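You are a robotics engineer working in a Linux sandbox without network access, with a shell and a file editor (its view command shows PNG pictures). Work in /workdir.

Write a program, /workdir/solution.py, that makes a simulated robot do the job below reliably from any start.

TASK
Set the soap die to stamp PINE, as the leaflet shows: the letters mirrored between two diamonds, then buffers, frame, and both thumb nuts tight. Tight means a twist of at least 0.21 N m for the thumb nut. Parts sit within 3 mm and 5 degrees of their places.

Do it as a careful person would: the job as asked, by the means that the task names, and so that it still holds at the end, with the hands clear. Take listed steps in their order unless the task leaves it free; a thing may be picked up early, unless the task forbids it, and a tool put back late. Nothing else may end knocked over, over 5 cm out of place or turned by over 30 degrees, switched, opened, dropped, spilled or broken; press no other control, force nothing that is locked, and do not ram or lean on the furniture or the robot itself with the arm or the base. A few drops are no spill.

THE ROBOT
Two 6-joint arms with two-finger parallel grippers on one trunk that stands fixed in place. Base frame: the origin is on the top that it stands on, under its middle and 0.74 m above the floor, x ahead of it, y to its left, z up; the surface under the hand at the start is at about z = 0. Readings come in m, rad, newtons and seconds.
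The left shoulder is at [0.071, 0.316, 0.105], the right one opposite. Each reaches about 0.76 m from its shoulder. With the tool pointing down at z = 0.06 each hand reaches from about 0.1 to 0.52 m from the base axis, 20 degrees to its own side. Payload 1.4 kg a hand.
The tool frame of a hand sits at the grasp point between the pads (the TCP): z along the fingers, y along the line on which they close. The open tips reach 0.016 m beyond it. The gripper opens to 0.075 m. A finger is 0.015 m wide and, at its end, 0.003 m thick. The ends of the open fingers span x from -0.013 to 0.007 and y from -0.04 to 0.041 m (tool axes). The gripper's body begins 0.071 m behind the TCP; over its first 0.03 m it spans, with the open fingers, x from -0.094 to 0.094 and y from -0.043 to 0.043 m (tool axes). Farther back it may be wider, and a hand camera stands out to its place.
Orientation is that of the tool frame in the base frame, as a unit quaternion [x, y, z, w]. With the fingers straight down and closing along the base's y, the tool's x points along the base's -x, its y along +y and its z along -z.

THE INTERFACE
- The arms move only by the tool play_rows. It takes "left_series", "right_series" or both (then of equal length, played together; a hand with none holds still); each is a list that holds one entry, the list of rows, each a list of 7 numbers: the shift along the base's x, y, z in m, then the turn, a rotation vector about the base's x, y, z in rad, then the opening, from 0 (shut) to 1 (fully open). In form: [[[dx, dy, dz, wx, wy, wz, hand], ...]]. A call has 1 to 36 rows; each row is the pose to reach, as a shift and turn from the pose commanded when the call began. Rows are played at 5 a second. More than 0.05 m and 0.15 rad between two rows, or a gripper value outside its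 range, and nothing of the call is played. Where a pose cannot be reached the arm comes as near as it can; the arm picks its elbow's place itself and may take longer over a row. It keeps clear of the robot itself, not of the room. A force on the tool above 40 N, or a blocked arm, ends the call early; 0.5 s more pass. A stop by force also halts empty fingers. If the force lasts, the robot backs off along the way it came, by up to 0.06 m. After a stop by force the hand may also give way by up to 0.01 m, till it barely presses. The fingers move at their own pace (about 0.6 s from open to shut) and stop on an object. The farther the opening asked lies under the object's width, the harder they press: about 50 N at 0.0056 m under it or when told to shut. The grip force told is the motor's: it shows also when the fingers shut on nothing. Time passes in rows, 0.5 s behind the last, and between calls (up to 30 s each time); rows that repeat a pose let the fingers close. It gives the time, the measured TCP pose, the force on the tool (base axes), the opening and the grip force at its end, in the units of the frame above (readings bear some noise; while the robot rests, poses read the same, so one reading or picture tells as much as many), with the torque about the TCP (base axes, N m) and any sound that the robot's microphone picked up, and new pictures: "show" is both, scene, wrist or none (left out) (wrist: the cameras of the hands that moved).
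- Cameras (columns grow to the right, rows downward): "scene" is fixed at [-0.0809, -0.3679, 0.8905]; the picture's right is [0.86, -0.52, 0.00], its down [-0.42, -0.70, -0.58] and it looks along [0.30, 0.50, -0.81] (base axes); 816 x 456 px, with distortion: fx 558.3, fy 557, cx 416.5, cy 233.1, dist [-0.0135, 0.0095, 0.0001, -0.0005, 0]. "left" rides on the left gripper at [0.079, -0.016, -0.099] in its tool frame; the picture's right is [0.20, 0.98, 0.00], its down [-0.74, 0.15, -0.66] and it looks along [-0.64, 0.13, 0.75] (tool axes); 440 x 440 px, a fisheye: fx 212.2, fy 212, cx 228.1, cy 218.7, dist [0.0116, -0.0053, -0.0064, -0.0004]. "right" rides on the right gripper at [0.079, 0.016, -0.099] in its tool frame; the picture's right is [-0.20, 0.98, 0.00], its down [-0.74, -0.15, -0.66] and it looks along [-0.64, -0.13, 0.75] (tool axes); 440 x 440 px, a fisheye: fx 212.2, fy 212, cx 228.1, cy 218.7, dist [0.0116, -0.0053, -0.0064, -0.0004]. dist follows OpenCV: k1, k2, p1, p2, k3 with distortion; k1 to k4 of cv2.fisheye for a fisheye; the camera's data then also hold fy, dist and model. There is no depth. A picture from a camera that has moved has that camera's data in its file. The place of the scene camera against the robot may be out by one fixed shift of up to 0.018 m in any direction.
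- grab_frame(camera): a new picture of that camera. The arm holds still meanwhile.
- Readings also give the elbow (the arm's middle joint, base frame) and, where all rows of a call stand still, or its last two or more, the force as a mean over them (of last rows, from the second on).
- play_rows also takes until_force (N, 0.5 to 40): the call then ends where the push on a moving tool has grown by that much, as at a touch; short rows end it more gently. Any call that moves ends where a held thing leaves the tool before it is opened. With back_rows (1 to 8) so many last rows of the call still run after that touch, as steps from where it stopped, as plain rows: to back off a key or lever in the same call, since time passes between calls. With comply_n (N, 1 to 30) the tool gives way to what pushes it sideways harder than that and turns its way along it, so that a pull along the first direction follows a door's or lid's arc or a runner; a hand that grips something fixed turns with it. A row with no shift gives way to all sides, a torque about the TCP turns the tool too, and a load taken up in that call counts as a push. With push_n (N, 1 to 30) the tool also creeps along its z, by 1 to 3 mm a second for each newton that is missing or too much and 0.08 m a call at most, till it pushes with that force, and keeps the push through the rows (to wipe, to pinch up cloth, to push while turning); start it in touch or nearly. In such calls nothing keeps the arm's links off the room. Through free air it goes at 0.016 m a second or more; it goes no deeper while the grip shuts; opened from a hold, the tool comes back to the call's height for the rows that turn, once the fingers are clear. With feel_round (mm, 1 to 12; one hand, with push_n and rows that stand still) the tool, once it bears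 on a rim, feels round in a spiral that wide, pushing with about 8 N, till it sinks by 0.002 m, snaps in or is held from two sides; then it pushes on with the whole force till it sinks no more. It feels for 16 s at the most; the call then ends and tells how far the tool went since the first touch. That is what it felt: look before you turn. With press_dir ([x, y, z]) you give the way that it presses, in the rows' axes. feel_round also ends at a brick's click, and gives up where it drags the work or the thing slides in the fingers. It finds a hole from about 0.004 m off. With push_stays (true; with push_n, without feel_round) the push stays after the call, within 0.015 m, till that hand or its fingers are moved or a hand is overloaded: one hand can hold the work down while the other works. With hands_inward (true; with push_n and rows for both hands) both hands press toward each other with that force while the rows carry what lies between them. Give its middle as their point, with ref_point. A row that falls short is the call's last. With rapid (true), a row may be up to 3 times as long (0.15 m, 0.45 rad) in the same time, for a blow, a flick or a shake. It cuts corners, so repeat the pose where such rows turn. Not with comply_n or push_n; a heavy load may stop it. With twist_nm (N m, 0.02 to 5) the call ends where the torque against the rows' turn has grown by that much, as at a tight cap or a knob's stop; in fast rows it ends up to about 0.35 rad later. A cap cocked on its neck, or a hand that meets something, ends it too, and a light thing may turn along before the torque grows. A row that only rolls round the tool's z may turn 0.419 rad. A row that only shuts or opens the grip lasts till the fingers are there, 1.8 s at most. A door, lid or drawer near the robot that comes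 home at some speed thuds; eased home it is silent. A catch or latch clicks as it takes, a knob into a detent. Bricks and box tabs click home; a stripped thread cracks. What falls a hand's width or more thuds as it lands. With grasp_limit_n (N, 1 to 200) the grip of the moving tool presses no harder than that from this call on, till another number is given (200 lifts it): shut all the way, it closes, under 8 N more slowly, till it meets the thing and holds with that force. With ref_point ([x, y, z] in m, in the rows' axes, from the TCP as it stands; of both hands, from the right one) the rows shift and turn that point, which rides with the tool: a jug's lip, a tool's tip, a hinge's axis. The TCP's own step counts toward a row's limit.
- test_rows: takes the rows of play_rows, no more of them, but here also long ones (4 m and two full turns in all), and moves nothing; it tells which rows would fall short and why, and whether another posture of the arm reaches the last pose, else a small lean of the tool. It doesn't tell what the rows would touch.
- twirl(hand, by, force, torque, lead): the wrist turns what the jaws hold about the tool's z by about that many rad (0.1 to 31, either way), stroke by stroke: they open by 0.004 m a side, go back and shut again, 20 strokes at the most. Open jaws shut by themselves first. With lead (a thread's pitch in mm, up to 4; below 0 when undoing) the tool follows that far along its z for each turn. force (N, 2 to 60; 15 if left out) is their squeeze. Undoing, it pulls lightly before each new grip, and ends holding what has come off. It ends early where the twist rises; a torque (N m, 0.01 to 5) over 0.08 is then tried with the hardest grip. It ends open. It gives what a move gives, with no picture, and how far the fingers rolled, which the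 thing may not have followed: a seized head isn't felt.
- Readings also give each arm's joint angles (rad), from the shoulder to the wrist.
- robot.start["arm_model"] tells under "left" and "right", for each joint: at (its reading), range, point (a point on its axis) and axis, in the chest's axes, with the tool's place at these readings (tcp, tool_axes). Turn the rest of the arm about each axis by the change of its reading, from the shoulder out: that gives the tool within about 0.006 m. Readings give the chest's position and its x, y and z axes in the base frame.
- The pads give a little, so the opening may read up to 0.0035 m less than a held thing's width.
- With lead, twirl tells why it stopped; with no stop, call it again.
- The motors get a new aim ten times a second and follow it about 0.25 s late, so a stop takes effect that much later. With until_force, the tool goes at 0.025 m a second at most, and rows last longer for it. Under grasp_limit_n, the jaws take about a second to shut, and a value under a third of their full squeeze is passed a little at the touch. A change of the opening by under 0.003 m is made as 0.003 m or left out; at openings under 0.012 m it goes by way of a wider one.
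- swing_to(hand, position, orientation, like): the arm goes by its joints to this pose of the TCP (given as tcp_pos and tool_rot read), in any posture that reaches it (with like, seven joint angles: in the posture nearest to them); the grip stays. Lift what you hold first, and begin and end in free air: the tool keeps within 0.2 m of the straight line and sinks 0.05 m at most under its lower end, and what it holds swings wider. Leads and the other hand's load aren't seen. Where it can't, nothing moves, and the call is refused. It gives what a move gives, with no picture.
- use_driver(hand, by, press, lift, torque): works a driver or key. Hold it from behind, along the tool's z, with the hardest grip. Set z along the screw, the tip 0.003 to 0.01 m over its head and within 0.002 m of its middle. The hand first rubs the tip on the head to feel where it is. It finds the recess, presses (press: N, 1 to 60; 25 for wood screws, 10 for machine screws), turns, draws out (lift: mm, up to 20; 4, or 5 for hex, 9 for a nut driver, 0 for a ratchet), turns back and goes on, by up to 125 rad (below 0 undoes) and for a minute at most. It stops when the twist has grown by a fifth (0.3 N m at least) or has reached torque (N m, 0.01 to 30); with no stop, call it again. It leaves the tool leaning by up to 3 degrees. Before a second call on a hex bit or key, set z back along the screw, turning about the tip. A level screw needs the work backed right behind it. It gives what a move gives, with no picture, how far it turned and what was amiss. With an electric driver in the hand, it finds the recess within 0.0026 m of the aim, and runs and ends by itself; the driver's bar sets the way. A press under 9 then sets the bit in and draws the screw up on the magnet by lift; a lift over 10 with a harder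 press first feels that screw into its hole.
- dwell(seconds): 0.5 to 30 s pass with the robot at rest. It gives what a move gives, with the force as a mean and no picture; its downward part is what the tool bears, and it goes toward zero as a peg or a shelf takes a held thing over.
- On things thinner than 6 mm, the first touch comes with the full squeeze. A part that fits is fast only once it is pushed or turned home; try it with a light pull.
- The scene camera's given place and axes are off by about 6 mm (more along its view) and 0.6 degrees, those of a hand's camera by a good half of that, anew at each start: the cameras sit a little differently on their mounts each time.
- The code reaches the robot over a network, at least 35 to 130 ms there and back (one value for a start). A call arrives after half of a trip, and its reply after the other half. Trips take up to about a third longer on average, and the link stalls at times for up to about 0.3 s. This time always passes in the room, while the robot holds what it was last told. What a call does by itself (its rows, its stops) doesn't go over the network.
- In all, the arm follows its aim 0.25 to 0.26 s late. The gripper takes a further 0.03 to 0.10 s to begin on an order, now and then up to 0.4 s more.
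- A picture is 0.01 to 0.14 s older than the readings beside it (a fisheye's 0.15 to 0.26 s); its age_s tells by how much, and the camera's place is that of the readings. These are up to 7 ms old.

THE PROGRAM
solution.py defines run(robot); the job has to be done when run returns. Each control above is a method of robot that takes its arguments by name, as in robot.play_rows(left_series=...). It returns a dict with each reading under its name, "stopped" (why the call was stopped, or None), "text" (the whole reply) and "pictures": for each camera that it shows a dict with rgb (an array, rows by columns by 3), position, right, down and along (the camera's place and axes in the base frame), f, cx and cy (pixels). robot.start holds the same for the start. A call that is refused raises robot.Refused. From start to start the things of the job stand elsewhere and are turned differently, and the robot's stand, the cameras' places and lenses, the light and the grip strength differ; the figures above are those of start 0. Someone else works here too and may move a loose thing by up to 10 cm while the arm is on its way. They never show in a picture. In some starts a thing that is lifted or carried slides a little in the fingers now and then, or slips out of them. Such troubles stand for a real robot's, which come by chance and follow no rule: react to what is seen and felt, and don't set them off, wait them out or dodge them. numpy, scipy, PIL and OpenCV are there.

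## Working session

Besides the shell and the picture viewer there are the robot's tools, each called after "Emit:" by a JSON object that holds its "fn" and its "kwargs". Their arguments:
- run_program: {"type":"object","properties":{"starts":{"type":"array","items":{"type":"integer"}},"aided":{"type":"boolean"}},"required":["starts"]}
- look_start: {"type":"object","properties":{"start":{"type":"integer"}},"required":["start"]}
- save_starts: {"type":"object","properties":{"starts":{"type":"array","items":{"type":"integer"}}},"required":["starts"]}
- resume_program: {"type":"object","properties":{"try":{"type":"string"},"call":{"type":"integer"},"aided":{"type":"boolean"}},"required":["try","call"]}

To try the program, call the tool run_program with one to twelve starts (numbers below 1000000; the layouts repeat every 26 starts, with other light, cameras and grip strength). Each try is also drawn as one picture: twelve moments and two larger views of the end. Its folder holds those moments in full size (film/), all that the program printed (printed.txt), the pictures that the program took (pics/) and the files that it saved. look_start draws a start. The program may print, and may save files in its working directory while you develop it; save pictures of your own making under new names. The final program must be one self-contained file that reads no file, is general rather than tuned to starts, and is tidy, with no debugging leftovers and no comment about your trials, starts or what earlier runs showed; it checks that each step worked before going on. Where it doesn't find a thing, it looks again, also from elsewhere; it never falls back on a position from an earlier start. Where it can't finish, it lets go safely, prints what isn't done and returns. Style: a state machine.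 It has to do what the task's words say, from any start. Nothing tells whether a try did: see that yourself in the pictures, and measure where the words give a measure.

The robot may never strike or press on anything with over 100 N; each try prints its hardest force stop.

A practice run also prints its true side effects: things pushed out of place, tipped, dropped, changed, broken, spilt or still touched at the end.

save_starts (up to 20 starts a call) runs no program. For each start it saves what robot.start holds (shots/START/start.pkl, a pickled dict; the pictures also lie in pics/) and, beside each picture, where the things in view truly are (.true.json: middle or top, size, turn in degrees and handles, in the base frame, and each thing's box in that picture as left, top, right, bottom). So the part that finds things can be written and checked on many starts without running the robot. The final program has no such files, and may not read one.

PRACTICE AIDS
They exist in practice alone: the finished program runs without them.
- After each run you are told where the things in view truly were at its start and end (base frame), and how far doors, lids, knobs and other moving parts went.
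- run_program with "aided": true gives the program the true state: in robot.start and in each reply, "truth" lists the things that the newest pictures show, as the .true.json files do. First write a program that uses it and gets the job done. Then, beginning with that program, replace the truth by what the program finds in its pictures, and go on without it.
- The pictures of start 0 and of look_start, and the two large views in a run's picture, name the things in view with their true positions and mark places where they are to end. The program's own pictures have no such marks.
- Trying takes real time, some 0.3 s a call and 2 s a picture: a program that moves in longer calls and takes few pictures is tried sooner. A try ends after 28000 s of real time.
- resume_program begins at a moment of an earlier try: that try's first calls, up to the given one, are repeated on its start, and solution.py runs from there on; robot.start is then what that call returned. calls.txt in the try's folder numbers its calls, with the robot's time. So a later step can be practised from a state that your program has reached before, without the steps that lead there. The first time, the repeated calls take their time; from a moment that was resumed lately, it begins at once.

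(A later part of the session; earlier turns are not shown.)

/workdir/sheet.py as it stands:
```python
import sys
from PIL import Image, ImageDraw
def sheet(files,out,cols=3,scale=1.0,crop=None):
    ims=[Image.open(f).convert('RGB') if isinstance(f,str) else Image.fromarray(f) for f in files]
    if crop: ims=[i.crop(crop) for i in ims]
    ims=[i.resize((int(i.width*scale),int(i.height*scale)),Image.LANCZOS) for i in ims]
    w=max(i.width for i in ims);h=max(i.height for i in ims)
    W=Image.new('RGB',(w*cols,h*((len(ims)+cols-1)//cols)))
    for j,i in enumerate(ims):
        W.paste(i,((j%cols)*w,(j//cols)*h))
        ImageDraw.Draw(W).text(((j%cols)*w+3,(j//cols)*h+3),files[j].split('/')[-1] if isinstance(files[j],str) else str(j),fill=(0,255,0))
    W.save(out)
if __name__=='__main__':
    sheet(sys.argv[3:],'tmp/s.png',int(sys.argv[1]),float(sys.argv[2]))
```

Emit:
{"fn": "run_program", "kwargs": {"starts": [116,117,118,119,120,121,122,123,124,125,126,127], "aided": false}}

```text
start 116: the program ran to its end; ended at 1400 s after 947 calls; force stops 0; side effects: none; picture: runs/032_start116/film.png
truly, at the start (base frame, m): letter n type block middle [0.289, 0.524, 0.019], turned -109.0 degrees; diamond type block middle [0.268, 0.472, 0.019], turned -114.0 degrees; letter p type block middle [0.248, 0.42, 0.019], turned 66.0 degrees; letter e type block middle [0.326, 0.449, 0.019], turned -116.0 degrees; letter i type block middle [0.305, 0.397, 0.019], turned -111.0 degrees; diamond type block middle [0.363, 0.375, 0.019], turned -108.0 degrees; die frame middle [0.403, -0.204, 0.017], turned -104.0 degrees; rubber buffer middle [0.115, 0.024, 0.014], turned -66.0 degrees; rubber buffer middle [0.137, -0.027, 0.014], turned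 -66.0 degrees; thumb nut middle [0.16, -0.079, 0.016], turned -66.0 degrees; thumb nut middle [0.182, -0.13, 0.016], turned -66.0 degrees; frame rest middle [0.403, -0.204, 0.007], turned -104.0 degrees; letter l type block middle [0.346, 0.502, 0.019], turned -110.0 degrees; type tray middle [0.326, 0.449, 0.006], turned -112.0 degrees; letter t type block middle [0.404, 0.479, 0.019], turned 69.0 degrees; letter h type block middle [0.384, 0.427, 0.019], turned -115.0 degrees
truly, at the end (base frame, m): letter n type block middle [0.32, 0.163, 0.026], turned -90.0 degrees; diamond type block middle [0.32, 0.085, 0.026], turned -90.0 degrees; letter p type block middle [0.32, 0.111, 0.026], turned -91.0 degrees; letter e type block middle [0.32, 0.189, 0.026], turned -90.0 degrees; letter i type block middle [0.32, 0.137, 0.026], turned -90.0 degrees; diamond type block middle [0.32, 0.215, 0.026], turned -90.0 degrees; die frame middle [0.321, 0.149, 0.035], turned -90.0 degrees; thumb nut middle [0.32, 0.25, 0.046], turned -45.0 degrees; thumb nut middle [0.32, 0.05, 0.046], turned -62.0 degrees; type tray middle [0.326, 0.449, 0.006], turned -112.0 degrees; letter l type block middle [0.346, 0.502, 0.019], turned -110.0 degrees; letter h type block middle [0.384, 0.427, 0.019], turned -115.0 degrees; letter t type block middle [0.404, 0.479, 0.019], turned 69.0 degrees; frame rest middle [0.403, -0.204, 0.007], turned -104.0 degrees; peg board middle [0.148, -0.053, 0.008], turned -67.0 degrees; soap die leaflet middle [0.607, 0.192, 0.133], turned -99.0 degrees
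The die is set; the thumb nuts are tightened with 0.40 and 0.34 N m.

start 117: the program ran to its end; ended at 1536 s after 1031 calls; force stops 0; side effects: none; picture: runs/032_start117/film.png
truly, at the start (base frame, m): letter n type block middle [0.157, 0.58, 0.019], turned -86.0 degrees; diamond type block middle [0.159, 0.524, 0.019], turned -91.0 degrees; letter p type block middle [0.16, 0.468, 0.019], turned 89.0 degrees; letter e type block middle [0.221, 0.525, 0.019], turned -93.0 degrees; letter i type block middle [0.222, 0.469, 0.019], turned -88.0 degrees; diamond type block middle [0.284, 0.471, 0.019], turned -85.0 degrees; die frame middle [0.501, 0.013, 0.017], turned -58.0 degrees; rubber buffer middle [0.232, 0.047, 0.014], turned -89.0 degrees; thumb nut middle [0.232, -0.009, 0.016], turned -89.0 degrees; thumb nut middle [0.215, -0.069, 0.016], turned -17.0 degrees; soap die leaflet middle [0.585, 0.372, 0.133], turned -96.0 degrees; letter h type block middle [0.283, 0.527, 0.019], turned -92.0 degrees; herb soap bar middle [0.65, -0.27, 0.018], turned -82.0 degrees; type tray middle [0.221, 0.525, 0.006], turned -89.0 degrees; frame rest middle [0.501, 0.013, 0.007], turned -58.0 degrees; letter t type block middle [0.281, 0.583, 0.019], turned 92.0 degrees
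truly, at the end (base frame, m): letter n type block middle [0.32, 0.263, 0.026], turned -90.0 degrees; diamond type block middle [0.32, 0.185, 0.026], turned -90.0 degrees; letter p type block middle [0.32, 0.211, 0.026], turned -90.0 degrees; letter e type block middle [0.32, 0.289, 0.026], turned -90.0 degrees; letter i type block middle [0.32, 0.237, 0.026], turned 90.0 degrees; diamond type block middle [0.32, 0.315, 0.026], turned -90.0 degrees; die frame middle [0.32, 0.25, 0.035], turned -90.0 degrees; thumb nut middle [0.32, 0.35, 0.046], turned 63.0 degrees; thumb nut middle [0.32, 0.15, 0.046], turned 33.0 degrees; letter h type block middle [0.283, 0.527, 0.019], turned -92.0 degrees; type tray middle [0.221, 0.525, 0.006], turned -89.0 degrees; letter l type block middle [0.219, 0.581, 0.019], turned -87.0 degrees; letter t type block middle [0.281, 0.583, 0.019], turned 92.0 degrees; soap die leaflet middle [0.585, 0.372, 0.133], turned -96.0 degrees; peg board middle [0.227, 0.015, 0.008], turned -91.0 degrees; herb soap bar middle [0.65, -0.27, 0.018], turned -82.0 degrees
I in pocket 4: stopped in row 8 (left hand): the held thing left the tool; the commanded pose is now the measured one
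I in pocket 4: the part is not where it was
The die is set; the thumb nuts are tightened with 0.43 and 0.40 N m.

start 118: the program ran to its end; ended at 1697 s after 1145 calls; force stops 0; side effects: none; picture: runs/032_start118/film.png
truly, at the start (base frame, m): letter n type block middle [0.119, 0.074, 0.019], turned -25.0 degrees; diamond type block middle [0.168, 0.047, 0.019], turned -30.0 degrees; letter p type block middle [0.218, 0.021, 0.019], turned 150.0 degrees; letter e type block middle [0.198, 0.102, 0.019], turned -32.0 degrees; letter i type block middle [0.247, 0.076, 0.019], turned -27.0 degrees; diamond type block middle [0.276, 0.13, 0.019], turned -24.0 degrees; die frame middle [0.636, -0.33, 0.017], turned -51.0 degrees; rubber buffer middle [0.37, -0.349, 0.014], turned 46.0 degrees; rubber buffer middle [0.421, -0.354, 0.014], turned -58.0 degrees; thumb nut middle [0.491, -0.382, 0.016], turned -12.0 degrees; thumb nut middle [0.546, -0.393, 0.016], turned -12.0 degrees; peg board middle [0.463, -0.376, 0.008], turned -12.0 degrees; letter h type block middle [0.227, 0.157, 0.019], turned -31.0 degrees; letter t type block middle [0.177, 0.183, 0.019], turned 153.0 degrees; frame rest middle [0.636, -0.33, 0.007], turned -51.0 degrees; tall cup middle [0.226, 0.509, 0.048], turned -45.0 degrees
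truly, at the end (base frame, m): letter n type block middle [0.359, -0.118, 0.026], turned -46.0 degrees; diamond type block middle [0.322, -0.081, 0.026], turned -45.0 degrees; letter p type block middle [0.395, -0.154, 0.026], turned -45.0 degrees; letter e type block middle [0.34, -0.099, 0.026], turned -45.0 degrees; letter i type block middle [0.377, -0.136, 0.026], turned -45.0 degrees; diamond type block middle [0.414, -0.173, 0.026], turned -45.0 degrees; die frame middle [0.367, -0.127, 0.035], turned -45.0 degrees; rubber buffer middle [0.296, -0.057, 0.026], turned 151.0 degrees; thumb nut middle [0.538, -0.364, 0.017], turned -172.0 degrees; thumb nut middle [0.548, -0.392, 0.016], turned -14.0 degrees; letter t type block middle [0.177, 0.183, 0.019], turned 153.0 degrees; peg board middle [0.465, -0.373, 0.008], turned -13.0 degrees; letter h type block middle [0.227, 0.157, 0.019], turned -31.0 degrees; letter l type block middle [0.148, 0.128, 0.019], turned -26.0 degrees; type tray middle [0.198, 0.102, 0.006], turned -28.0 degrees; frame rest middle [0.636, -0.33, 0.007], turned -51.0 degrees
I in pocket 4: stopped in row 13 (right hand): the held thing left the tool; the commanded pose is now the measured one
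I in pocket 4: it found no way there; nothing moved
N in pocket 3: the fingers do not get round the part
left thumb nut: stopped in row 10 (right hand): the held thing left the tool; the commanded pose is now the measured one
left thumb nut: the part is not to be seen
left thumb nut: the part is not to be seen
left thumb nut: the part is not to be seen
left thumb nut: the part is not to be seen
Not done: left thumb nut, right thumb nut, tightening the left thumb nut, tightening the right thumb nut.

start 119: the program ran to its end; ended at 1375 s after 950 calls; force stops 0; side effects: none; picture: runs/032_start119/film.png
truly, at the start (base frame, m): letter n type block middle [0.235, 0.458, 0.019], turned -62.0 degrees; diamond type block middle [0.258, 0.407, 0.019], turned -67.0 degrees; letter p type block middle [0.282, 0.357, 0.019], turned 113.0 degrees; letter e type block middle [0.315, 0.433, 0.019], turned -69.0 degrees; letter i type block middle [0.338, 0.382, 0.019], turned -64.0 degrees; diamond type block middle [0.395, 0.408, 0.019], turned -61.0 degrees; die frame middle [0.405, -0.055, 0.017], turned -98.0 degrees; rubber buffer middle [0.131, 0.001, 0.014], turned -115.0 degrees; rubber buffer middle [0.135, -0.064, 0.014], turned -71.0 degrees; thumb nut middle [0.154, -0.117, 0.016], turned -71.0 degrees; thumb nut middle [0.196, -0.178, 0.016], turned 22.0 degrees; letter l type block middle [0.291, 0.484, 0.019], turned -63.0 degrees; letter t type block middle [0.348, 0.51, 0.019], turned 116.0 degrees; type tray middle [0.315, 0.433, 0.006], turned -65.0 degrees; letter h type block middle [0.371, 0.459, 0.019], turned -68.0 degrees; frame rest middle [0.405, -0.055, 0.007], turned -98.0 degrees
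truly, at the end (base frame, m): letter n type block middle [0.32, 0.163, 0.026], turned -90.0 degrees; diamond type block middle [0.32, 0.215, 0.026], turned -90.0 degrees; letter p type block middle [0.32, 0.111, 0.026], turned -90.0 degrees; letter e type block middle [0.32, 0.189, 0.026], turned -90.0 degrees; letter i type block middle [0.32, 0.137, 0.026], turned -90.0 degrees; die frame middle [0.321, 0.151, 0.035], turned -90.0 degrees; thumb nut middle [0.32, 0.25, 0.046], turned -56.0 degrees; letter l type block middle [0.291, 0.484, 0.019], turned -63.0 degrees; type tray middle [0.315, 0.433, 0.006], turned -65.0 degrees; letter h type block middle [0.371, 0.459, 0.019], turned -68.0 degrees; letter t type block middle [0.348, 0.51, 0.019], turned 116.0 degrees; peg board middle [0.145, -0.091, 0.008], turned -71.0 degrees; frame rest middle [0.405, -0.055, 0.007], turned -98.0 degrees; herb soap bar middle [0.65, -0.37, 0.018], turned -82.0 degrees
The die is set; the thumb nuts are tightened with 0.34 and 0.34 N m.

start 120: the program ran to its end; ended at 1491 s after 996 calls; force stops 0; side effects: none; picture: runs/032_start120/film.png
truly, at the start (base frame, m): letter n type block middle [0.181, 0.085, 0.019], turned -52.0 degrees; diamond type block middle [0.213, 0.039, 0.019], turned -57.0 degrees; letter p type block middle [0.246, -0.007, 0.019], turned 123.0 degrees; letter e type block middle [0.264, 0.075, 0.019], turned -59.0 degrees; letter i type block middle [0.296, 0.029, 0.019], turned -54.0 degrees; diamond type block middle [0.347, 0.065, 0.019], turned -51.0 degrees; die frame middle [0.4, -0.574, 0.017], turned -93.0 degrees; rubber buffer middle [0.25, -0.444, 0.014], turned -113.0 degrees; rubber buffer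 middle [0.228, -0.496, 0.014], turned -113.0 degrees; thumb nut middle [0.207, -0.548, 0.016], turned -113.0 degrees; thumb nut middle [0.185, -0.599, 0.016], turned -113.0 degrees; soap die leaflet middle [0.582, -0.383, 0.133], turned -88.0 degrees; letter t type block middle [0.282, 0.156, 0.019], turned 126.0 degrees; letter h type block middle [0.314, 0.11, 0.019], turned -58.0 degrees; letter l type block middle [0.232, 0.12, 0.019], turned -53.0 degrees; tall cup middle [0.67, 0.3, 0.048], turned -90.0 degrees
truly, at the end (base frame, m): letter n type block middle [0.32, -0.237, 0.026], turned -90.0 degrees; diamond type block middle [0.32, -0.185, 0.026], turned -90.0 degrees; letter p type block middle [0.32, -0.289, 0.026], turned -91.0 degrees; letter e type block middle [0.32, -0.211, 0.026], turned -91.0 degrees; letter i type block middle [0.32, -0.263, 0.026], turned -90.0 degrees; diamond type block middle [0.32, -0.315, 0.026], turned -90.0 degrees; die frame middle [0.319, -0.249, 0.035], turned -90.0 degrees; rubber buffer middle [0.319, -0.15, 0.026], turned -24.0 degrees; rubber buffer middle [0.32, -0.35, 0.026], turned -123.0 degrees; thumb nut middle [0.32, -0.15, 0.046], turned 75.0 degrees; thumb nut middle [0.32, -0.35, 0.046], turned -100.0 degrees; peg board middle [0.216, -0.521, 0.008], turned -113.0 degrees; frame rest middle [0.4, -0.574, 0.007], turned -93.0 degrees; letter l type block middle [0.232, 0.12, 0.019], turned -53.0 degrees; soap die leaflet middle [0.582, -0.383, 0.133], turned -88.0 degrees; type tray middle [0.264, 0.075, 0.006], turned -55.0 degrees
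P in pocket 5: stopped in row 17 (right hand): the held thing left the tool; the commanded pose is now the measured one
The die is set; the thumb nuts are tightened with 0.37 and 0.33 N m.

start 121: the program ran to its end; ended at 1314 s after 876 calls; force stops 0; side effects: none; picture: runs/032_start121/film.png
truly, at the start (base frame, m): letter n type block middle [0.144, 0.056, 0.019], turned -54.0 degrees; diamond type block middle [0.175, 0.009, 0.019], turned -59.0 degrees; letter p type block middle [0.206, -0.038, 0.019], turned 121.0 degrees; letter e type block middle [0.227, 0.043, 0.019], turned -61.0 degrees; letter i type block middle [0.258, -0.003, 0.019], turned -56.0 degrees; diamond type block middle [0.309, 0.031, 0.019], turned -53.0 degrees; die frame middle [0.369, -0.579, 0.017], turned -92.0 degrees; rubber buffer middle [0.278, -0.53, 0.014], turned -110.0 degrees; rubber buffer middle [0.259, -0.582, 0.014], turned -110.0 degrees; thumb nut middle [0.239, -0.635, 0.016], turned -110.0 degrees; thumb nut middle [0.221, -0.709, 0.016], turned -120.0 degrees; soap die leaflet middle [0.567, -0.294, 0.133], turned -102.0 degrees; letter t type block middle [0.248, 0.124, 0.019], turned 124.0 degrees; letter h type block middle [0.279, 0.078, 0.019], turned -60.0 degrees; tall cup middle [0.67, 0.3, 0.048], turned -90.0 degrees; letter l type block middle [0.196, 0.09, 0.019], turned -55.0 degrees
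truly, at the end (base frame, m): letter n type block middle [0.32, -0.237, 0.026], turned -90.0 degrees; diamond type block middle [0.32, -0.315, 0.026], turned -90.0 degrees; letter p type block middle [0.32, -0.289, 0.026], turned -90.0 degrees; letter e type block middle [0.32, -0.211, 0.026], turned -90.0 degrees; letter i type block middle [0.32, -0.263, 0.026], turned -90.0 degrees; diamond type block middle [0.32, -0.185, 0.026], turned -90.0 degrees; die frame middle [0.319, -0.25, 0.035], turned -90.0 degrees; rubber buffer middle [0.319, -0.15, 0.026], turned -6.0 degrees; thumb nut middle [0.32, -0.15, 0.046], turned 13.0 degrees; thumb nut middle [0.32, -0.35, 0.046], turned -97.0 degrees; peg board middle [0.249, -0.608, 0.008], turned -110.0 degrees; frame rest middle [0.368, -0.579, 0.007], turned -92.0 degrees; letter t type block middle [0.248, 0.124, 0.019], turned 124.0 degrees; letter l type block middle [0.196, 0.09, 0.019], turned -55.0 degrees; soap die leaflet middle [0.567, -0.294, 0.133], turned -102.0 degrees; letter h type block middle [0.279, 0.078, 0.019], turned -60.0 degrees
The die is set; the thumb nuts are tightened with 0.34 and 0.35 N m.

start 122: the program ran to its end; ended at 2780 s after 1925 calls; force stops 1, the hardest at 40 N; side effects: none; picture: runs/032_start122/film.png
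truly, at the start (base frame, m): letter n type block middle [0.321, 0.22, 0.019], turned -85.0 degrees; diamond type block middle [0.323, 0.164, 0.019], turned -90.0 degrees; letter p type block middle [0.324, 0.108, 0.019], turned 90.0 degrees; letter e type block middle [0.385, 0.166, 0.019], turned -92.0 degrees; letter i type block middle [0.386, 0.11, 0.019], turned -87.0 degrees; diamond type block middle [0.448, 0.111, 0.019], turned -84.0 degrees; die frame middle [0.307, -0.511, 0.017], turned -81.0 degrees; rubber buffer middle [0.162, -0.376, 0.014], turned -10.0 degrees; rubber buffer middle [0.167, -0.457, 0.014], turned -75.0 degrees; thumb nut middle [0.181, -0.511, 0.016], turned -75.0 degrees; thumb nut middle [0.208, -0.595, 0.012], turned 90.0 degrees; letter l type block middle [0.383, 0.221, 0.019], turned -86.0 degrees; letter t type block middle [0.445, 0.223, 0.019], turned 93.0 degrees; letter h type block middle [0.446, 0.167, 0.019], turned -91.0 degrees; type tray middle [0.385, 0.166, 0.006], turned -88.0 degrees; frame rest middle [0.307, -0.511, 0.007], turned -81.0 degrees
truly, at the end (base frame, m): letter n type block middle [0.32, -0.137, 0.026], turned -90.0 degrees; diamond type block middle [0.32, -0.215, 0.026], turned -90.0 degrees; letter p type block middle [0.32, -0.189, 0.026], turned -90.0 degrees; letter e type block middle [0.32, -0.111, 0.026], turned -90.0 degrees; letter i type block middle [0.32, -0.163, 0.026], turned -90.0 degrees; diamond type block middle [0.32, -0.085, 0.026], turned -90.0 degrees; die frame middle [0.321, -0.151, 0.035], turned -90.0 degrees; rubber buffer middle [0.319, -0.05, 0.026], turned 121.0 degrees; thumb nut middle [0.32, -0.05, 0.046], turned 70.0 degrees; thumb nut middle [0.32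, -0.25, 0.046], turned -108.0 degrees; peg board middle [0.174, -0.483, 0.008], turned -75.0 degrees; frame rest middle [0.307, -0.511, 0.007], turned -81.0 degrees; letter l type block middle [0.383, 0.221, 0.019], turned -86.0 degrees; letter t type block middle [0.445, 0.223, 0.019], turned 93.0 degrees; type tray middle [0.385, 0.166, 0.006], turned -88.0 degrees; letter h type block middle [0.446, 0.167, 0.019], turned -91.0 degrees
right thumb nut: stopped in row 8 (right hand): the held thing left the tool; the commanded pose is now the measured one
right thumb nut: the part is not on its seat
right thumb nut: the nut is not between the fingers
right thumb nut: the nut is not between the fingers
right thumb nut: stopped in row 2 (right hand): the force on the tool passed its limit at 40 N (the readings are from after the stop); the commanded pose is now the measured one
right thumb nut: stopped in row 4 (right hand): the held thing left the tool; the commanded pose is now the measured one
right thumb nut: the nut is not between the fingers
right thumb nut: the nut is not between the fingers
right thumb nut: the nut is not between the fingers
right thumb nut: the nut does not get tight
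Not done: tightening the right thumb nut.

start 123: the program ran to its end; ended at 1491 s after 959 calls; force stops 0; side effects: none; picture: runs/032_start123/film.png
truly, at the start (base frame, m): letter n type block middle [0.253, 0.598, 0.019], turned -58.0 degrees; diamond type block middle [0.28, 0.55, 0.019], turned -63.0 degrees; letter p type block middle [0.308, 0.501, 0.019], turned 117.0 degrees; letter e type block middle [0.334, 0.58, 0.019], turned -65.0 degrees; letter i type block middle [0.362, 0.531, 0.019], turned -60.0 degrees; diamond type block middle [0.416, 0.561, 0.019], turned -57.0 degrees; die frame middle [0.377, -0.039, 0.017], turned -96.0 degrees; rubber buffer middle [0.246, -0.001, 0.014], turned -112.0 degrees; rubber buffer middle [0.225, -0.053, 0.014], turned -112.0 degrees; thumb nut middle [0.204, -0.105, 0.016], turned -112.0 degrees; thumb nut middle [0.153, -0.184, 0.01], turned -14.0 degrees; letter l type block middle [0.307, 0.629, 0.019], turned -59.0 degrees; type tray middle [0.334, 0.58, 0.006], turned -61.0 degrees; letter t type block middle [0.361, 0.659, 0.019], turned 120.0 degrees; letter h type block middle [0.388, 0.61, 0.019], turned -64.0 degrees; herb soap bar middle [0.65, -0.27, 0.018], turned -82.0 degrees
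truly, at the end (base frame, m): letter n type block middle [0.32, 0.263, 0.026], turned -90.0 degrees; diamond type block middle [0.32, 0.315, 0.026], turned -90.0 degrees; letter p type block middle [0.32, 0.211, 0.026], turned -90.0 degrees; letter e type block middle [0.32, 0.289, 0.026], turned -90.0 degrees; letter i type block middle [0.32, 0.237, 0.026], turned -90.0 degrees; diamond type block middle [0.32, 0.185, 0.026], turned -90.0 degrees; die frame middle [0.319, 0.251, 0.035], turned -90.0 degrees; thumb nut middle [0.32, 0.35, 0.046], turned 32.0 degrees; thumb nut middle [0.32, 0.15, 0.046], turned 52.0 degrees; type tray middle [0.334, 0.58, 0.006], turned -61.0 degrees; letter l type block middle [0.307, 0.629, 0.019], turned -59.0 degrees; letter h type block middle [0.388, 0.61, 0.019], turned -64.0 degrees; peg board middle [0.214, -0.078, 0.008], turned -112.0 degrees; frame rest middle [0.377, -0.039, 0.007], turned -96.0 degrees; soap die leaflet middle [0.602, 0.179, 0.133], turned -105.0 degrees; herb soap bar middle [0.65, -0.27, 0.018], turned -82.0 degrees
E in pocket 2: stopped in row 13 (left hand): the held thing left the tool; the commanded pose is now the measured one
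frame: the fingers do not get round the part
The die is set; the thumb nuts are tightened with 0.38 and 0.34 N m.

start 124: the program ran to its end; ended at 1337 s after 919 calls; force stops 0; side effects: none; picture: runs/032_start124/film.png
truly, at the start (base frame, m): letter n type block middle [0.188, 0.096, 0.019], turned -81.0 degrees; diamond type block middle [0.194, 0.04, 0.019], turned -86.0 degrees; letter p type block middle [0.2, -0.016, 0.019], turned 94.0 degrees; letter e type block middle [0.256, 0.047, 0.019], turned -88.0 degrees; diamond type block middle [0.323, -0.002, 0.019], turned -80.0 degrees; die frame middle [0.338, -0.559, 0.017], turned -77.0 degrees; rubber buffer middle [0.151, -0.485, 0.014], turned -73.0 degrees; rubber buffer middle [0.168, -0.539, 0.014], turned -73.0 degrees; thumb nut middle [0.184, -0.592, 0.016], turned -73.0 degrees; thumb nut middle [0.205, -0.678, 0.012], turned -149.0 degrees; soap die leaflet middle [0.589, -0.318, 0.133], turned -89.0 degrees; letter t type block middle [0.311, 0.109, 0.019], turned 97.0 degrees; letter l type block middle [0.249, 0.103, 0.019], turned -82.0 degrees; letter h type block middle [0.317, 0.054, 0.019], turned -87.0 degrees; tall cup middle [0.67, 0.3, 0.048], turned -90.0 degrees; frame rest middle [0.338, -0.559, 0.007], turned -77.0 degrees
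truly, at the end (base frame, m): letter n type block middle [0.32, -0.237, 0.026], turned -90.0 degrees; diamond type block middle [0.32, -0.315, 0.026], turned -90.0 degrees; letter p type block middle [0.32, -0.289, 0.026], turned -91.0 degrees; letter e type block middle [0.32, -0.211, 0.026], turned -90.0 degrees; letter i type block middle [0.32, -0.263, 0.026], turned -90.0 degrees; diamond type block middle [0.32, -0.185, 0.026], turned -90.0 degrees; die frame middle [0.32, -0.249, 0.035], turned -90.0 degrees; thumb nut middle [0.32, -0.15, 0.046], turned 69.0 degrees; thumb nut middle [0.32, -0.35, 0.046], turned -129.0 degrees; peg board middle [0.176, -0.565, 0.008], turned -73.0 degrees; frame rest middle [0.338, -0.559, 0.007], turned -77.0 degrees; letter l type block middle [0.249, 0.103, 0.019], turned -82.0 degrees; letter t type block middle [0.311, 0.109, 0.019], turned 97.0 degrees; soap die leaflet middle [0.589, -0.318, 0.133], turned -89.0 degrees; letter h type block middle [0.317, 0.054, 0.019], turned -87.0 degrees; type tray middle [0.256, 0.047, 0.006], turned -84.0 degrees
The die is set; the thumb nuts are tightened with 0.38 and 0.36 N m.

start 125: the program ran to its end; ended at 1291 s after 903 calls; force stops 0; side effects: none; picture: runs/032_start125/film.png
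truly, at the start (base frame, m): letter n type block middle [0.15, 0.011, 0.019], turned -58.0 degrees; diamond type block middle [0.178, -0.038, 0.019], turned -63.0 degrees; letter p type block middle [0.206, -0.086, 0.019], turned 117.0 degrees; letter e type block middle [0.232, -0.007, 0.019], turned -65.0 degrees; letter i type block middle [0.26, -0.056, 0.019], turned -60.0 degrees; diamond type block middle [0.313, -0.025, 0.019], turned -57.0 degrees; die frame middle [0.326, -0.551, 0.017], turned -113.0 degrees; rubber buffer middle [0.106, -0.524, 0.014], turned -104.0 degrees; rubber buffer middle [0.112, -0.565, 0.014], turned -136.0 degrees; thumb nut middle [0.08, -0.633, 0.016], turned -104.0 degrees; thumb nut middle [0.067, -0.687, 0.016], turned -104.0 degrees; soap die leaflet middle [0.579, -0.429, 0.133], turned -94.0 degrees; tall cup middle [0.62, 0.25, 0.048], turned -90.0 degrees; letter t type block middle [0.258, 0.072, 0.019], turned 120.0 degrees; frame rest middle [0.326, -0.551, 0.007], turned -113.0 degrees; letter h type block middle [0.286, 0.023, 0.019], turned -64.0 degrees
truly, at the end (base frame, m): letter n type block middle [0.27, -0.287, 0.026], turned -91.0 degrees; diamond type block middle [0.27, -0.365, 0.026], turned -90.0 degrees; letter p type block middle [0.27, -0.339, 0.026], turned -90.0 degrees; letter e type block middle [0.27, -0.261, 0.026], turned -91.0 degrees; letter i type block middle [0.27, -0.313, 0.026], turned -90.0 degrees; diamond type block middle [0.27, -0.235, 0.026], turned -91.0 degrees; die frame middle [0.27, -0.301, 0.035], turned -90.0 degrees; thumb nut middle [0.27, -0.2, 0.046], turned 44.0 degrees; thumb nut middle [0.27, -0.4, 0.046], turned -56.0 degrees; frame rest middle [0.325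, -0.551, 0.007], turned -113.0 degrees; peg board middle [0.087, -0.605, 0.008], turned -103.0 degrees; soap die leaflet middle [0.579, -0.429, 0.133], turned -94.0 degrees; letter t type block middle [0.258, 0.072, 0.019], turned 120.0 degrees; letter l type block middle [0.204, 0.042, 0.019], turned -59.0 degrees; letter h type block middle [0.286, 0.023, 0.019], turned -64.0 degrees; type tray middle [0.232, -0.007, 0.006], turned -61.0 degrees
The die is set; the thumb nuts are tightened with 0.36 and 0.35 N m.

start 126: the program ran to its end; ended at 1242 s after 877 calls; force stops 0; side effects: none; picture: runs/032_start126/film.png
truly, at the start (base frame, m): letter n type block middle [0.142, -0.004, 0.019], turned -54.0 degrees; diamond type block middle [0.173, -0.052, 0.019], turned -59.0 degrees; letter p type block middle [0.203, -0.099, 0.019], turned 121.0 degrees; letter e type block middle [0.225, -0.018, 0.019], turned -61.0 degrees; letter i type block middle [0.255, -0.065, 0.019], turned -56.0 degrees; diamond type block middle [0.307, -0.031, 0.019], turned -53.0 degrees; die frame middle [0.432, -0.567, 0.017], turned -101.0 degrees; rubber buffer middle [0.173, -0.478, 0.014], turned -66.0 degrees; rubber buffer middle [0.196, -0.529, 0.014], turned -66.0 degrees; thumb nut middle [0.218, -0.58, 0.016], turned -66.0 degrees; thumb nut middle [0.235, -0.644, 0.016], turned -49.0 degrees; soap die leaflet middle [0.607, -0.259, 0.133], turned -89.0 degrees; tall cup middle [0.67, 0.3, 0.048], turned -90.0 degrees; letter t type block middle [0.247, 0.063, 0.019], turned 124.0 degrees; frame rest middle [0.432, -0.567, 0.007], turned -101.0 degrees; letter h type block middle [0.277, 0.016, 0.019], turned -60.0 degrees
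truly, at the end (base frame, m): letter n type block middle [0.32, -0.237, 0.026], turned -90.0 degrees; diamond type block middle [0.32, -0.315, 0.026], turned -90.0 degrees; letter p type block middle [0.32, -0.289, 0.026], turned -90.0 degrees; letter e type block middle [0.32, -0.211, 0.026], turned -90.0 degrees; letter i type block middle [0.32, -0.263, 0.026], turned -90.0 degrees; diamond type block middle [0.32, -0.185, 0.026], turned -90.0 degrees; die frame middle [0.32, -0.249, 0.035], turned -90.0 degrees; rubber buffer middle [0.32, -0.15, 0.026], turned 45.0 degrees; rubber buffer middle [0.319, -0.35, 0.026], turned -64.0 degrees; thumb nut middle [0.32, -0.15, 0.046], turned 58.0 degrees; thumb nut middle [0.32, -0.35, 0.046], turned -41.0 degrees; peg board middle [0.207, -0.554, 0.008], turned -66.0 degrees; frame rest middle [0.432, -0.567, 0.007], turned -101.0 degrees; letter t type block middle [0.247, 0.063, 0.019], turned 124.0 degrees; soap die leaflet middle [0.607, -0.259, 0.133], turned -89.0 degrees; letter l type block middle [0.195, 0.029, 0.019], turned -55.0 degrees
The die is set; the thumb nuts are tightened with 0.34 and 0.39 N m.

start 127: the program ran to its end; ended at 1299 s after 908 calls; force stops 0; side effects: none; picture: runs/032_start127/film.png
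truly, at the start (base frame, m): letter n type block middle [0.239, 0.091, 0.019], turned -80.0 degrees; diamond type block middle [0.246, 0.036, 0.019], turned -85.0 degrees; letter p type block middle [0.253, -0.02, 0.019], turned 95.0 degrees; letter e type block middle [0.308, 0.044, 0.019], turned -87.0 degrees; letter i type block middle [0.315, -0.012, 0.019], turned -82.0 degrees; diamond type block middle [0.376, -0.004, 0.019], turned -79.0 degrees; die frame middle [0.327, -0.559, 0.017], turned -106.0 degrees; rubber buffer middle [0.156, -0.329, 0.01], turned 7.0 degrees; rubber buffer middle [0.185, -0.419, 0.014], turned -76.0 degrees; thumb nut middle [0.199, -0.473, 0.016], turned -76.0 degrees; thumb nut middle [0.212, -0.528, 0.016], turned -76.0 degrees; peg board middle [0.192, -0.446, 0.008], turned -76.0 degrees; frame rest middle [0.327, -0.559, 0.007], turned -106.0 degrees; letter t type block middle [0.362, 0.107, 0.019], turned 98.0 degrees; letter l type block middle [0.301, 0.099, 0.019], turned -81.0 degrees; letter h type block middle [0.369, 0.051, 0.019], turned -86.0 degrees
truly, at the end (base frame, m): letter n type block middle [0.32, -0.237, 0.026], turned -90.0 degrees; diamond type block middle [0.32, -0.315, 0.026], turned -90.0 degrees; letter p type block middle [0.32, -0.289, 0.026], turned -89.0 degrees; letter e type block middle [0.32, -0.211, 0.026], turned -90.0 degrees; letter i type block middle [0.32, -0.263, 0.026], turned -90.0 degrees; diamond type block middle [0.32, -0.185, 0.026], turned -90.0 degrees; die frame middle [0.32, -0.251, 0.035], turned -90.0 degrees; rubber buffer middle [0.32, -0.15, 0.026], turned -145.0 degrees; rubber buffer middle [0.319, -0.35, 0.026], turned -90.0 degrees; thumb nut middle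 [0.32, -0.15, 0.046], turned 100.0 degrees; thumb nut middle [0.32, -0.35, 0.046], turned -86.0 degrees; peg board middle [0.191, -0.446, 0.008], turned -76.0 degrees; frame rest middle [0.327, -0.559, 0.007], turned -106.0 degrees; letter l type block middle [0.301, 0.099, 0.019], turned -81.0 degrees; letter t type block middle [0.362, 0.107, 0.019], turned 98.0 degrees; type tray middle [0.308, 0.044, 0.006], turned -83.0 degrees
The die is set; the thumb nuts are tightened with 0.35 and 0.43 N m.
```

```bash
cd /workdir && cp solution.py tmp/solution_032.py
ls runs/032_start122/pics | wc -l; ls runs/032_start122/pics | head -5; ls runs/032_start122/pics | tail -n 4; cat runs/032_start122/pics/$(ls runs/032_start122/pics | grep json | tail -n 1) | head -c 600; echo; cat pics.py; grep -v play_rows runs/032_start122/calls.txt | grep -v test_rows | awk '$1>440' | awk '{printf "%s:%s:%s ",$1,int($2),substr($4,1,1)}' | head -c 1500
```

```text
348
000_left.json
000_left.png
000_right.json
000_right.png
000_scene.json
864_right.json
864_right.png
957_right.json
957_right.png
{"position": [0.2342, -0.2386, 0.1857], "right": [0.0759, 0.9971, -0.0045], "down": [0.704, -0.0505, 0.7085], "along": [0.7062, -0.0568, -0.7057], "f": 212.2, "cx": 228.1, "cy": 218.7, "fy": 212.0, "dist": [0.0116, -0.0053, -0.0064, -0.0004], "model": "fisheye", "age_s": 0.205}
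"""pics.py RUN cols scale [crop l,t,r,b|-] call...: pictures of a run's log by call number -> tmp/s.png"""
import sys,pickle,glob,cv2,re
from sheet import sheet
d=glob.glob('/workdir/runs/'+sys.argv[1]+'*')[0]; L=pickle.load(open(d+'/log.pkl','rb')); base=L[0][1].get('base',0)
crop=None if sys.argv[4]=='-' else tuple(map(int,sys.argv[4].split(','))); ims=[]
for c in sys.argv[5:]:
    i=int(c)-base
    while not L[i][2]['pictures']: i-=1
    ims+=[cv2.imdecode(p['rgb'],1) for p in L[i][2]['pictures'].values()]
sheet(ims,'tmp/s.png',int(sys.argv[2]),float(sys.argv[3]),crop)
453:698:g 456:704:g 459:708:g 463:715:g 465:717:g 469:722:g 472:727:s 476:731:g 479:734:g 482:738:g 486:741:g 488:743:g 490:745:g 493:749:g 495:754:g 497:756:g 501:762:g 510:775:g 519:789:g 526:800:g 534:812:g 558:834:g 561:837:g 564:842:g 567:846:g 570:851:g 574:853:g 576:855:g 578:857:g 581:861:g 583:863:g 585:865:g 589:870:g 613:895:g 615:903:g 806:1176:g 808:1182:g 899:1306:g 956:1377:g 1027:1467:s 1031:1475:g 1255:1806:s 1259:1814:g 1469:2125:g 1509:2170:g 1566:2241:g 
```

```bash
cd /workdir && ls runs | tail -30 && cat runs/032_start122/printed.txt && cat runs/032_start118/printed.txt && wc -l src/*.py
```

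```text
030_start106
030_start107
030_start108
030_start109
030_start110
030_start111
030_start112
030_start113
030_start114
030_start115
031_start52
031_start55
031_start57
031_start65
031_start66
031_start74
031_start76
031_start77
032_start116
032_start117
032_start118
032_start119
032_start120
032_start121
032_start122
032_start123
032_start124
032_start125
032_start126
032_start127
right thumb nut: stopped in row 8 (right hand): the held thing left the tool; the commanded pose is now the measured one
right thumb nut: the part is not on its seat
right thumb nut: the nut is not between the fingers
right thumb nut: the nut is not between the fingers
right thumb nut: stopped in row 2 (right hand): the force on the tool passed its limit at 40 N (the readings are from after the stop); the commanded pose is now the measured one
right thumb nut: stopped in row 4 (right hand): the held thing left the tool; the commanded pose is now the measured one
right thumb nut: the nut is not between the fingers
right thumb nut: the nut is not between the fingers
right thumb nut: the nut is not between the fingers
right thumb nut: the nut does not get tight
Not done: tightening the right thumb nut.
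I in pocket 4: stopped in row 13 (right hand): the held thing left the tool; the commanded pose is now the measured one
I in pocket 4: it found no way there; nothing moved
N in pocket 3: the fingers do not get round the part
left thumb nut: stopped in row 10 (right hand): the held thing left the tool; the commanded pose is now the measured one
left thumb nut: the part is not to be seen
left thumb nut: the part is not to be seen
left thumb nut: the part is not to be seen
left thumb nut: the part is not to be seen
Not done: left thumb nut, right thumb nut, tightening the left thumb nut, tightening the right thumb nut.
   105 src/10_geometry.py
   150 src/20_arm.py
    96 src/30_view.py
   164 src/40_shapes.py
    80 src/45_fit.py
    92 src/50_calibration.py
   293 src/60_finding.py
   213 src/70_motion.py
   310 src/75_grasps.py
   191 src/80_scene.py
    89 src/85_hands.py
   631 src/90_job.py
  2414 total
```

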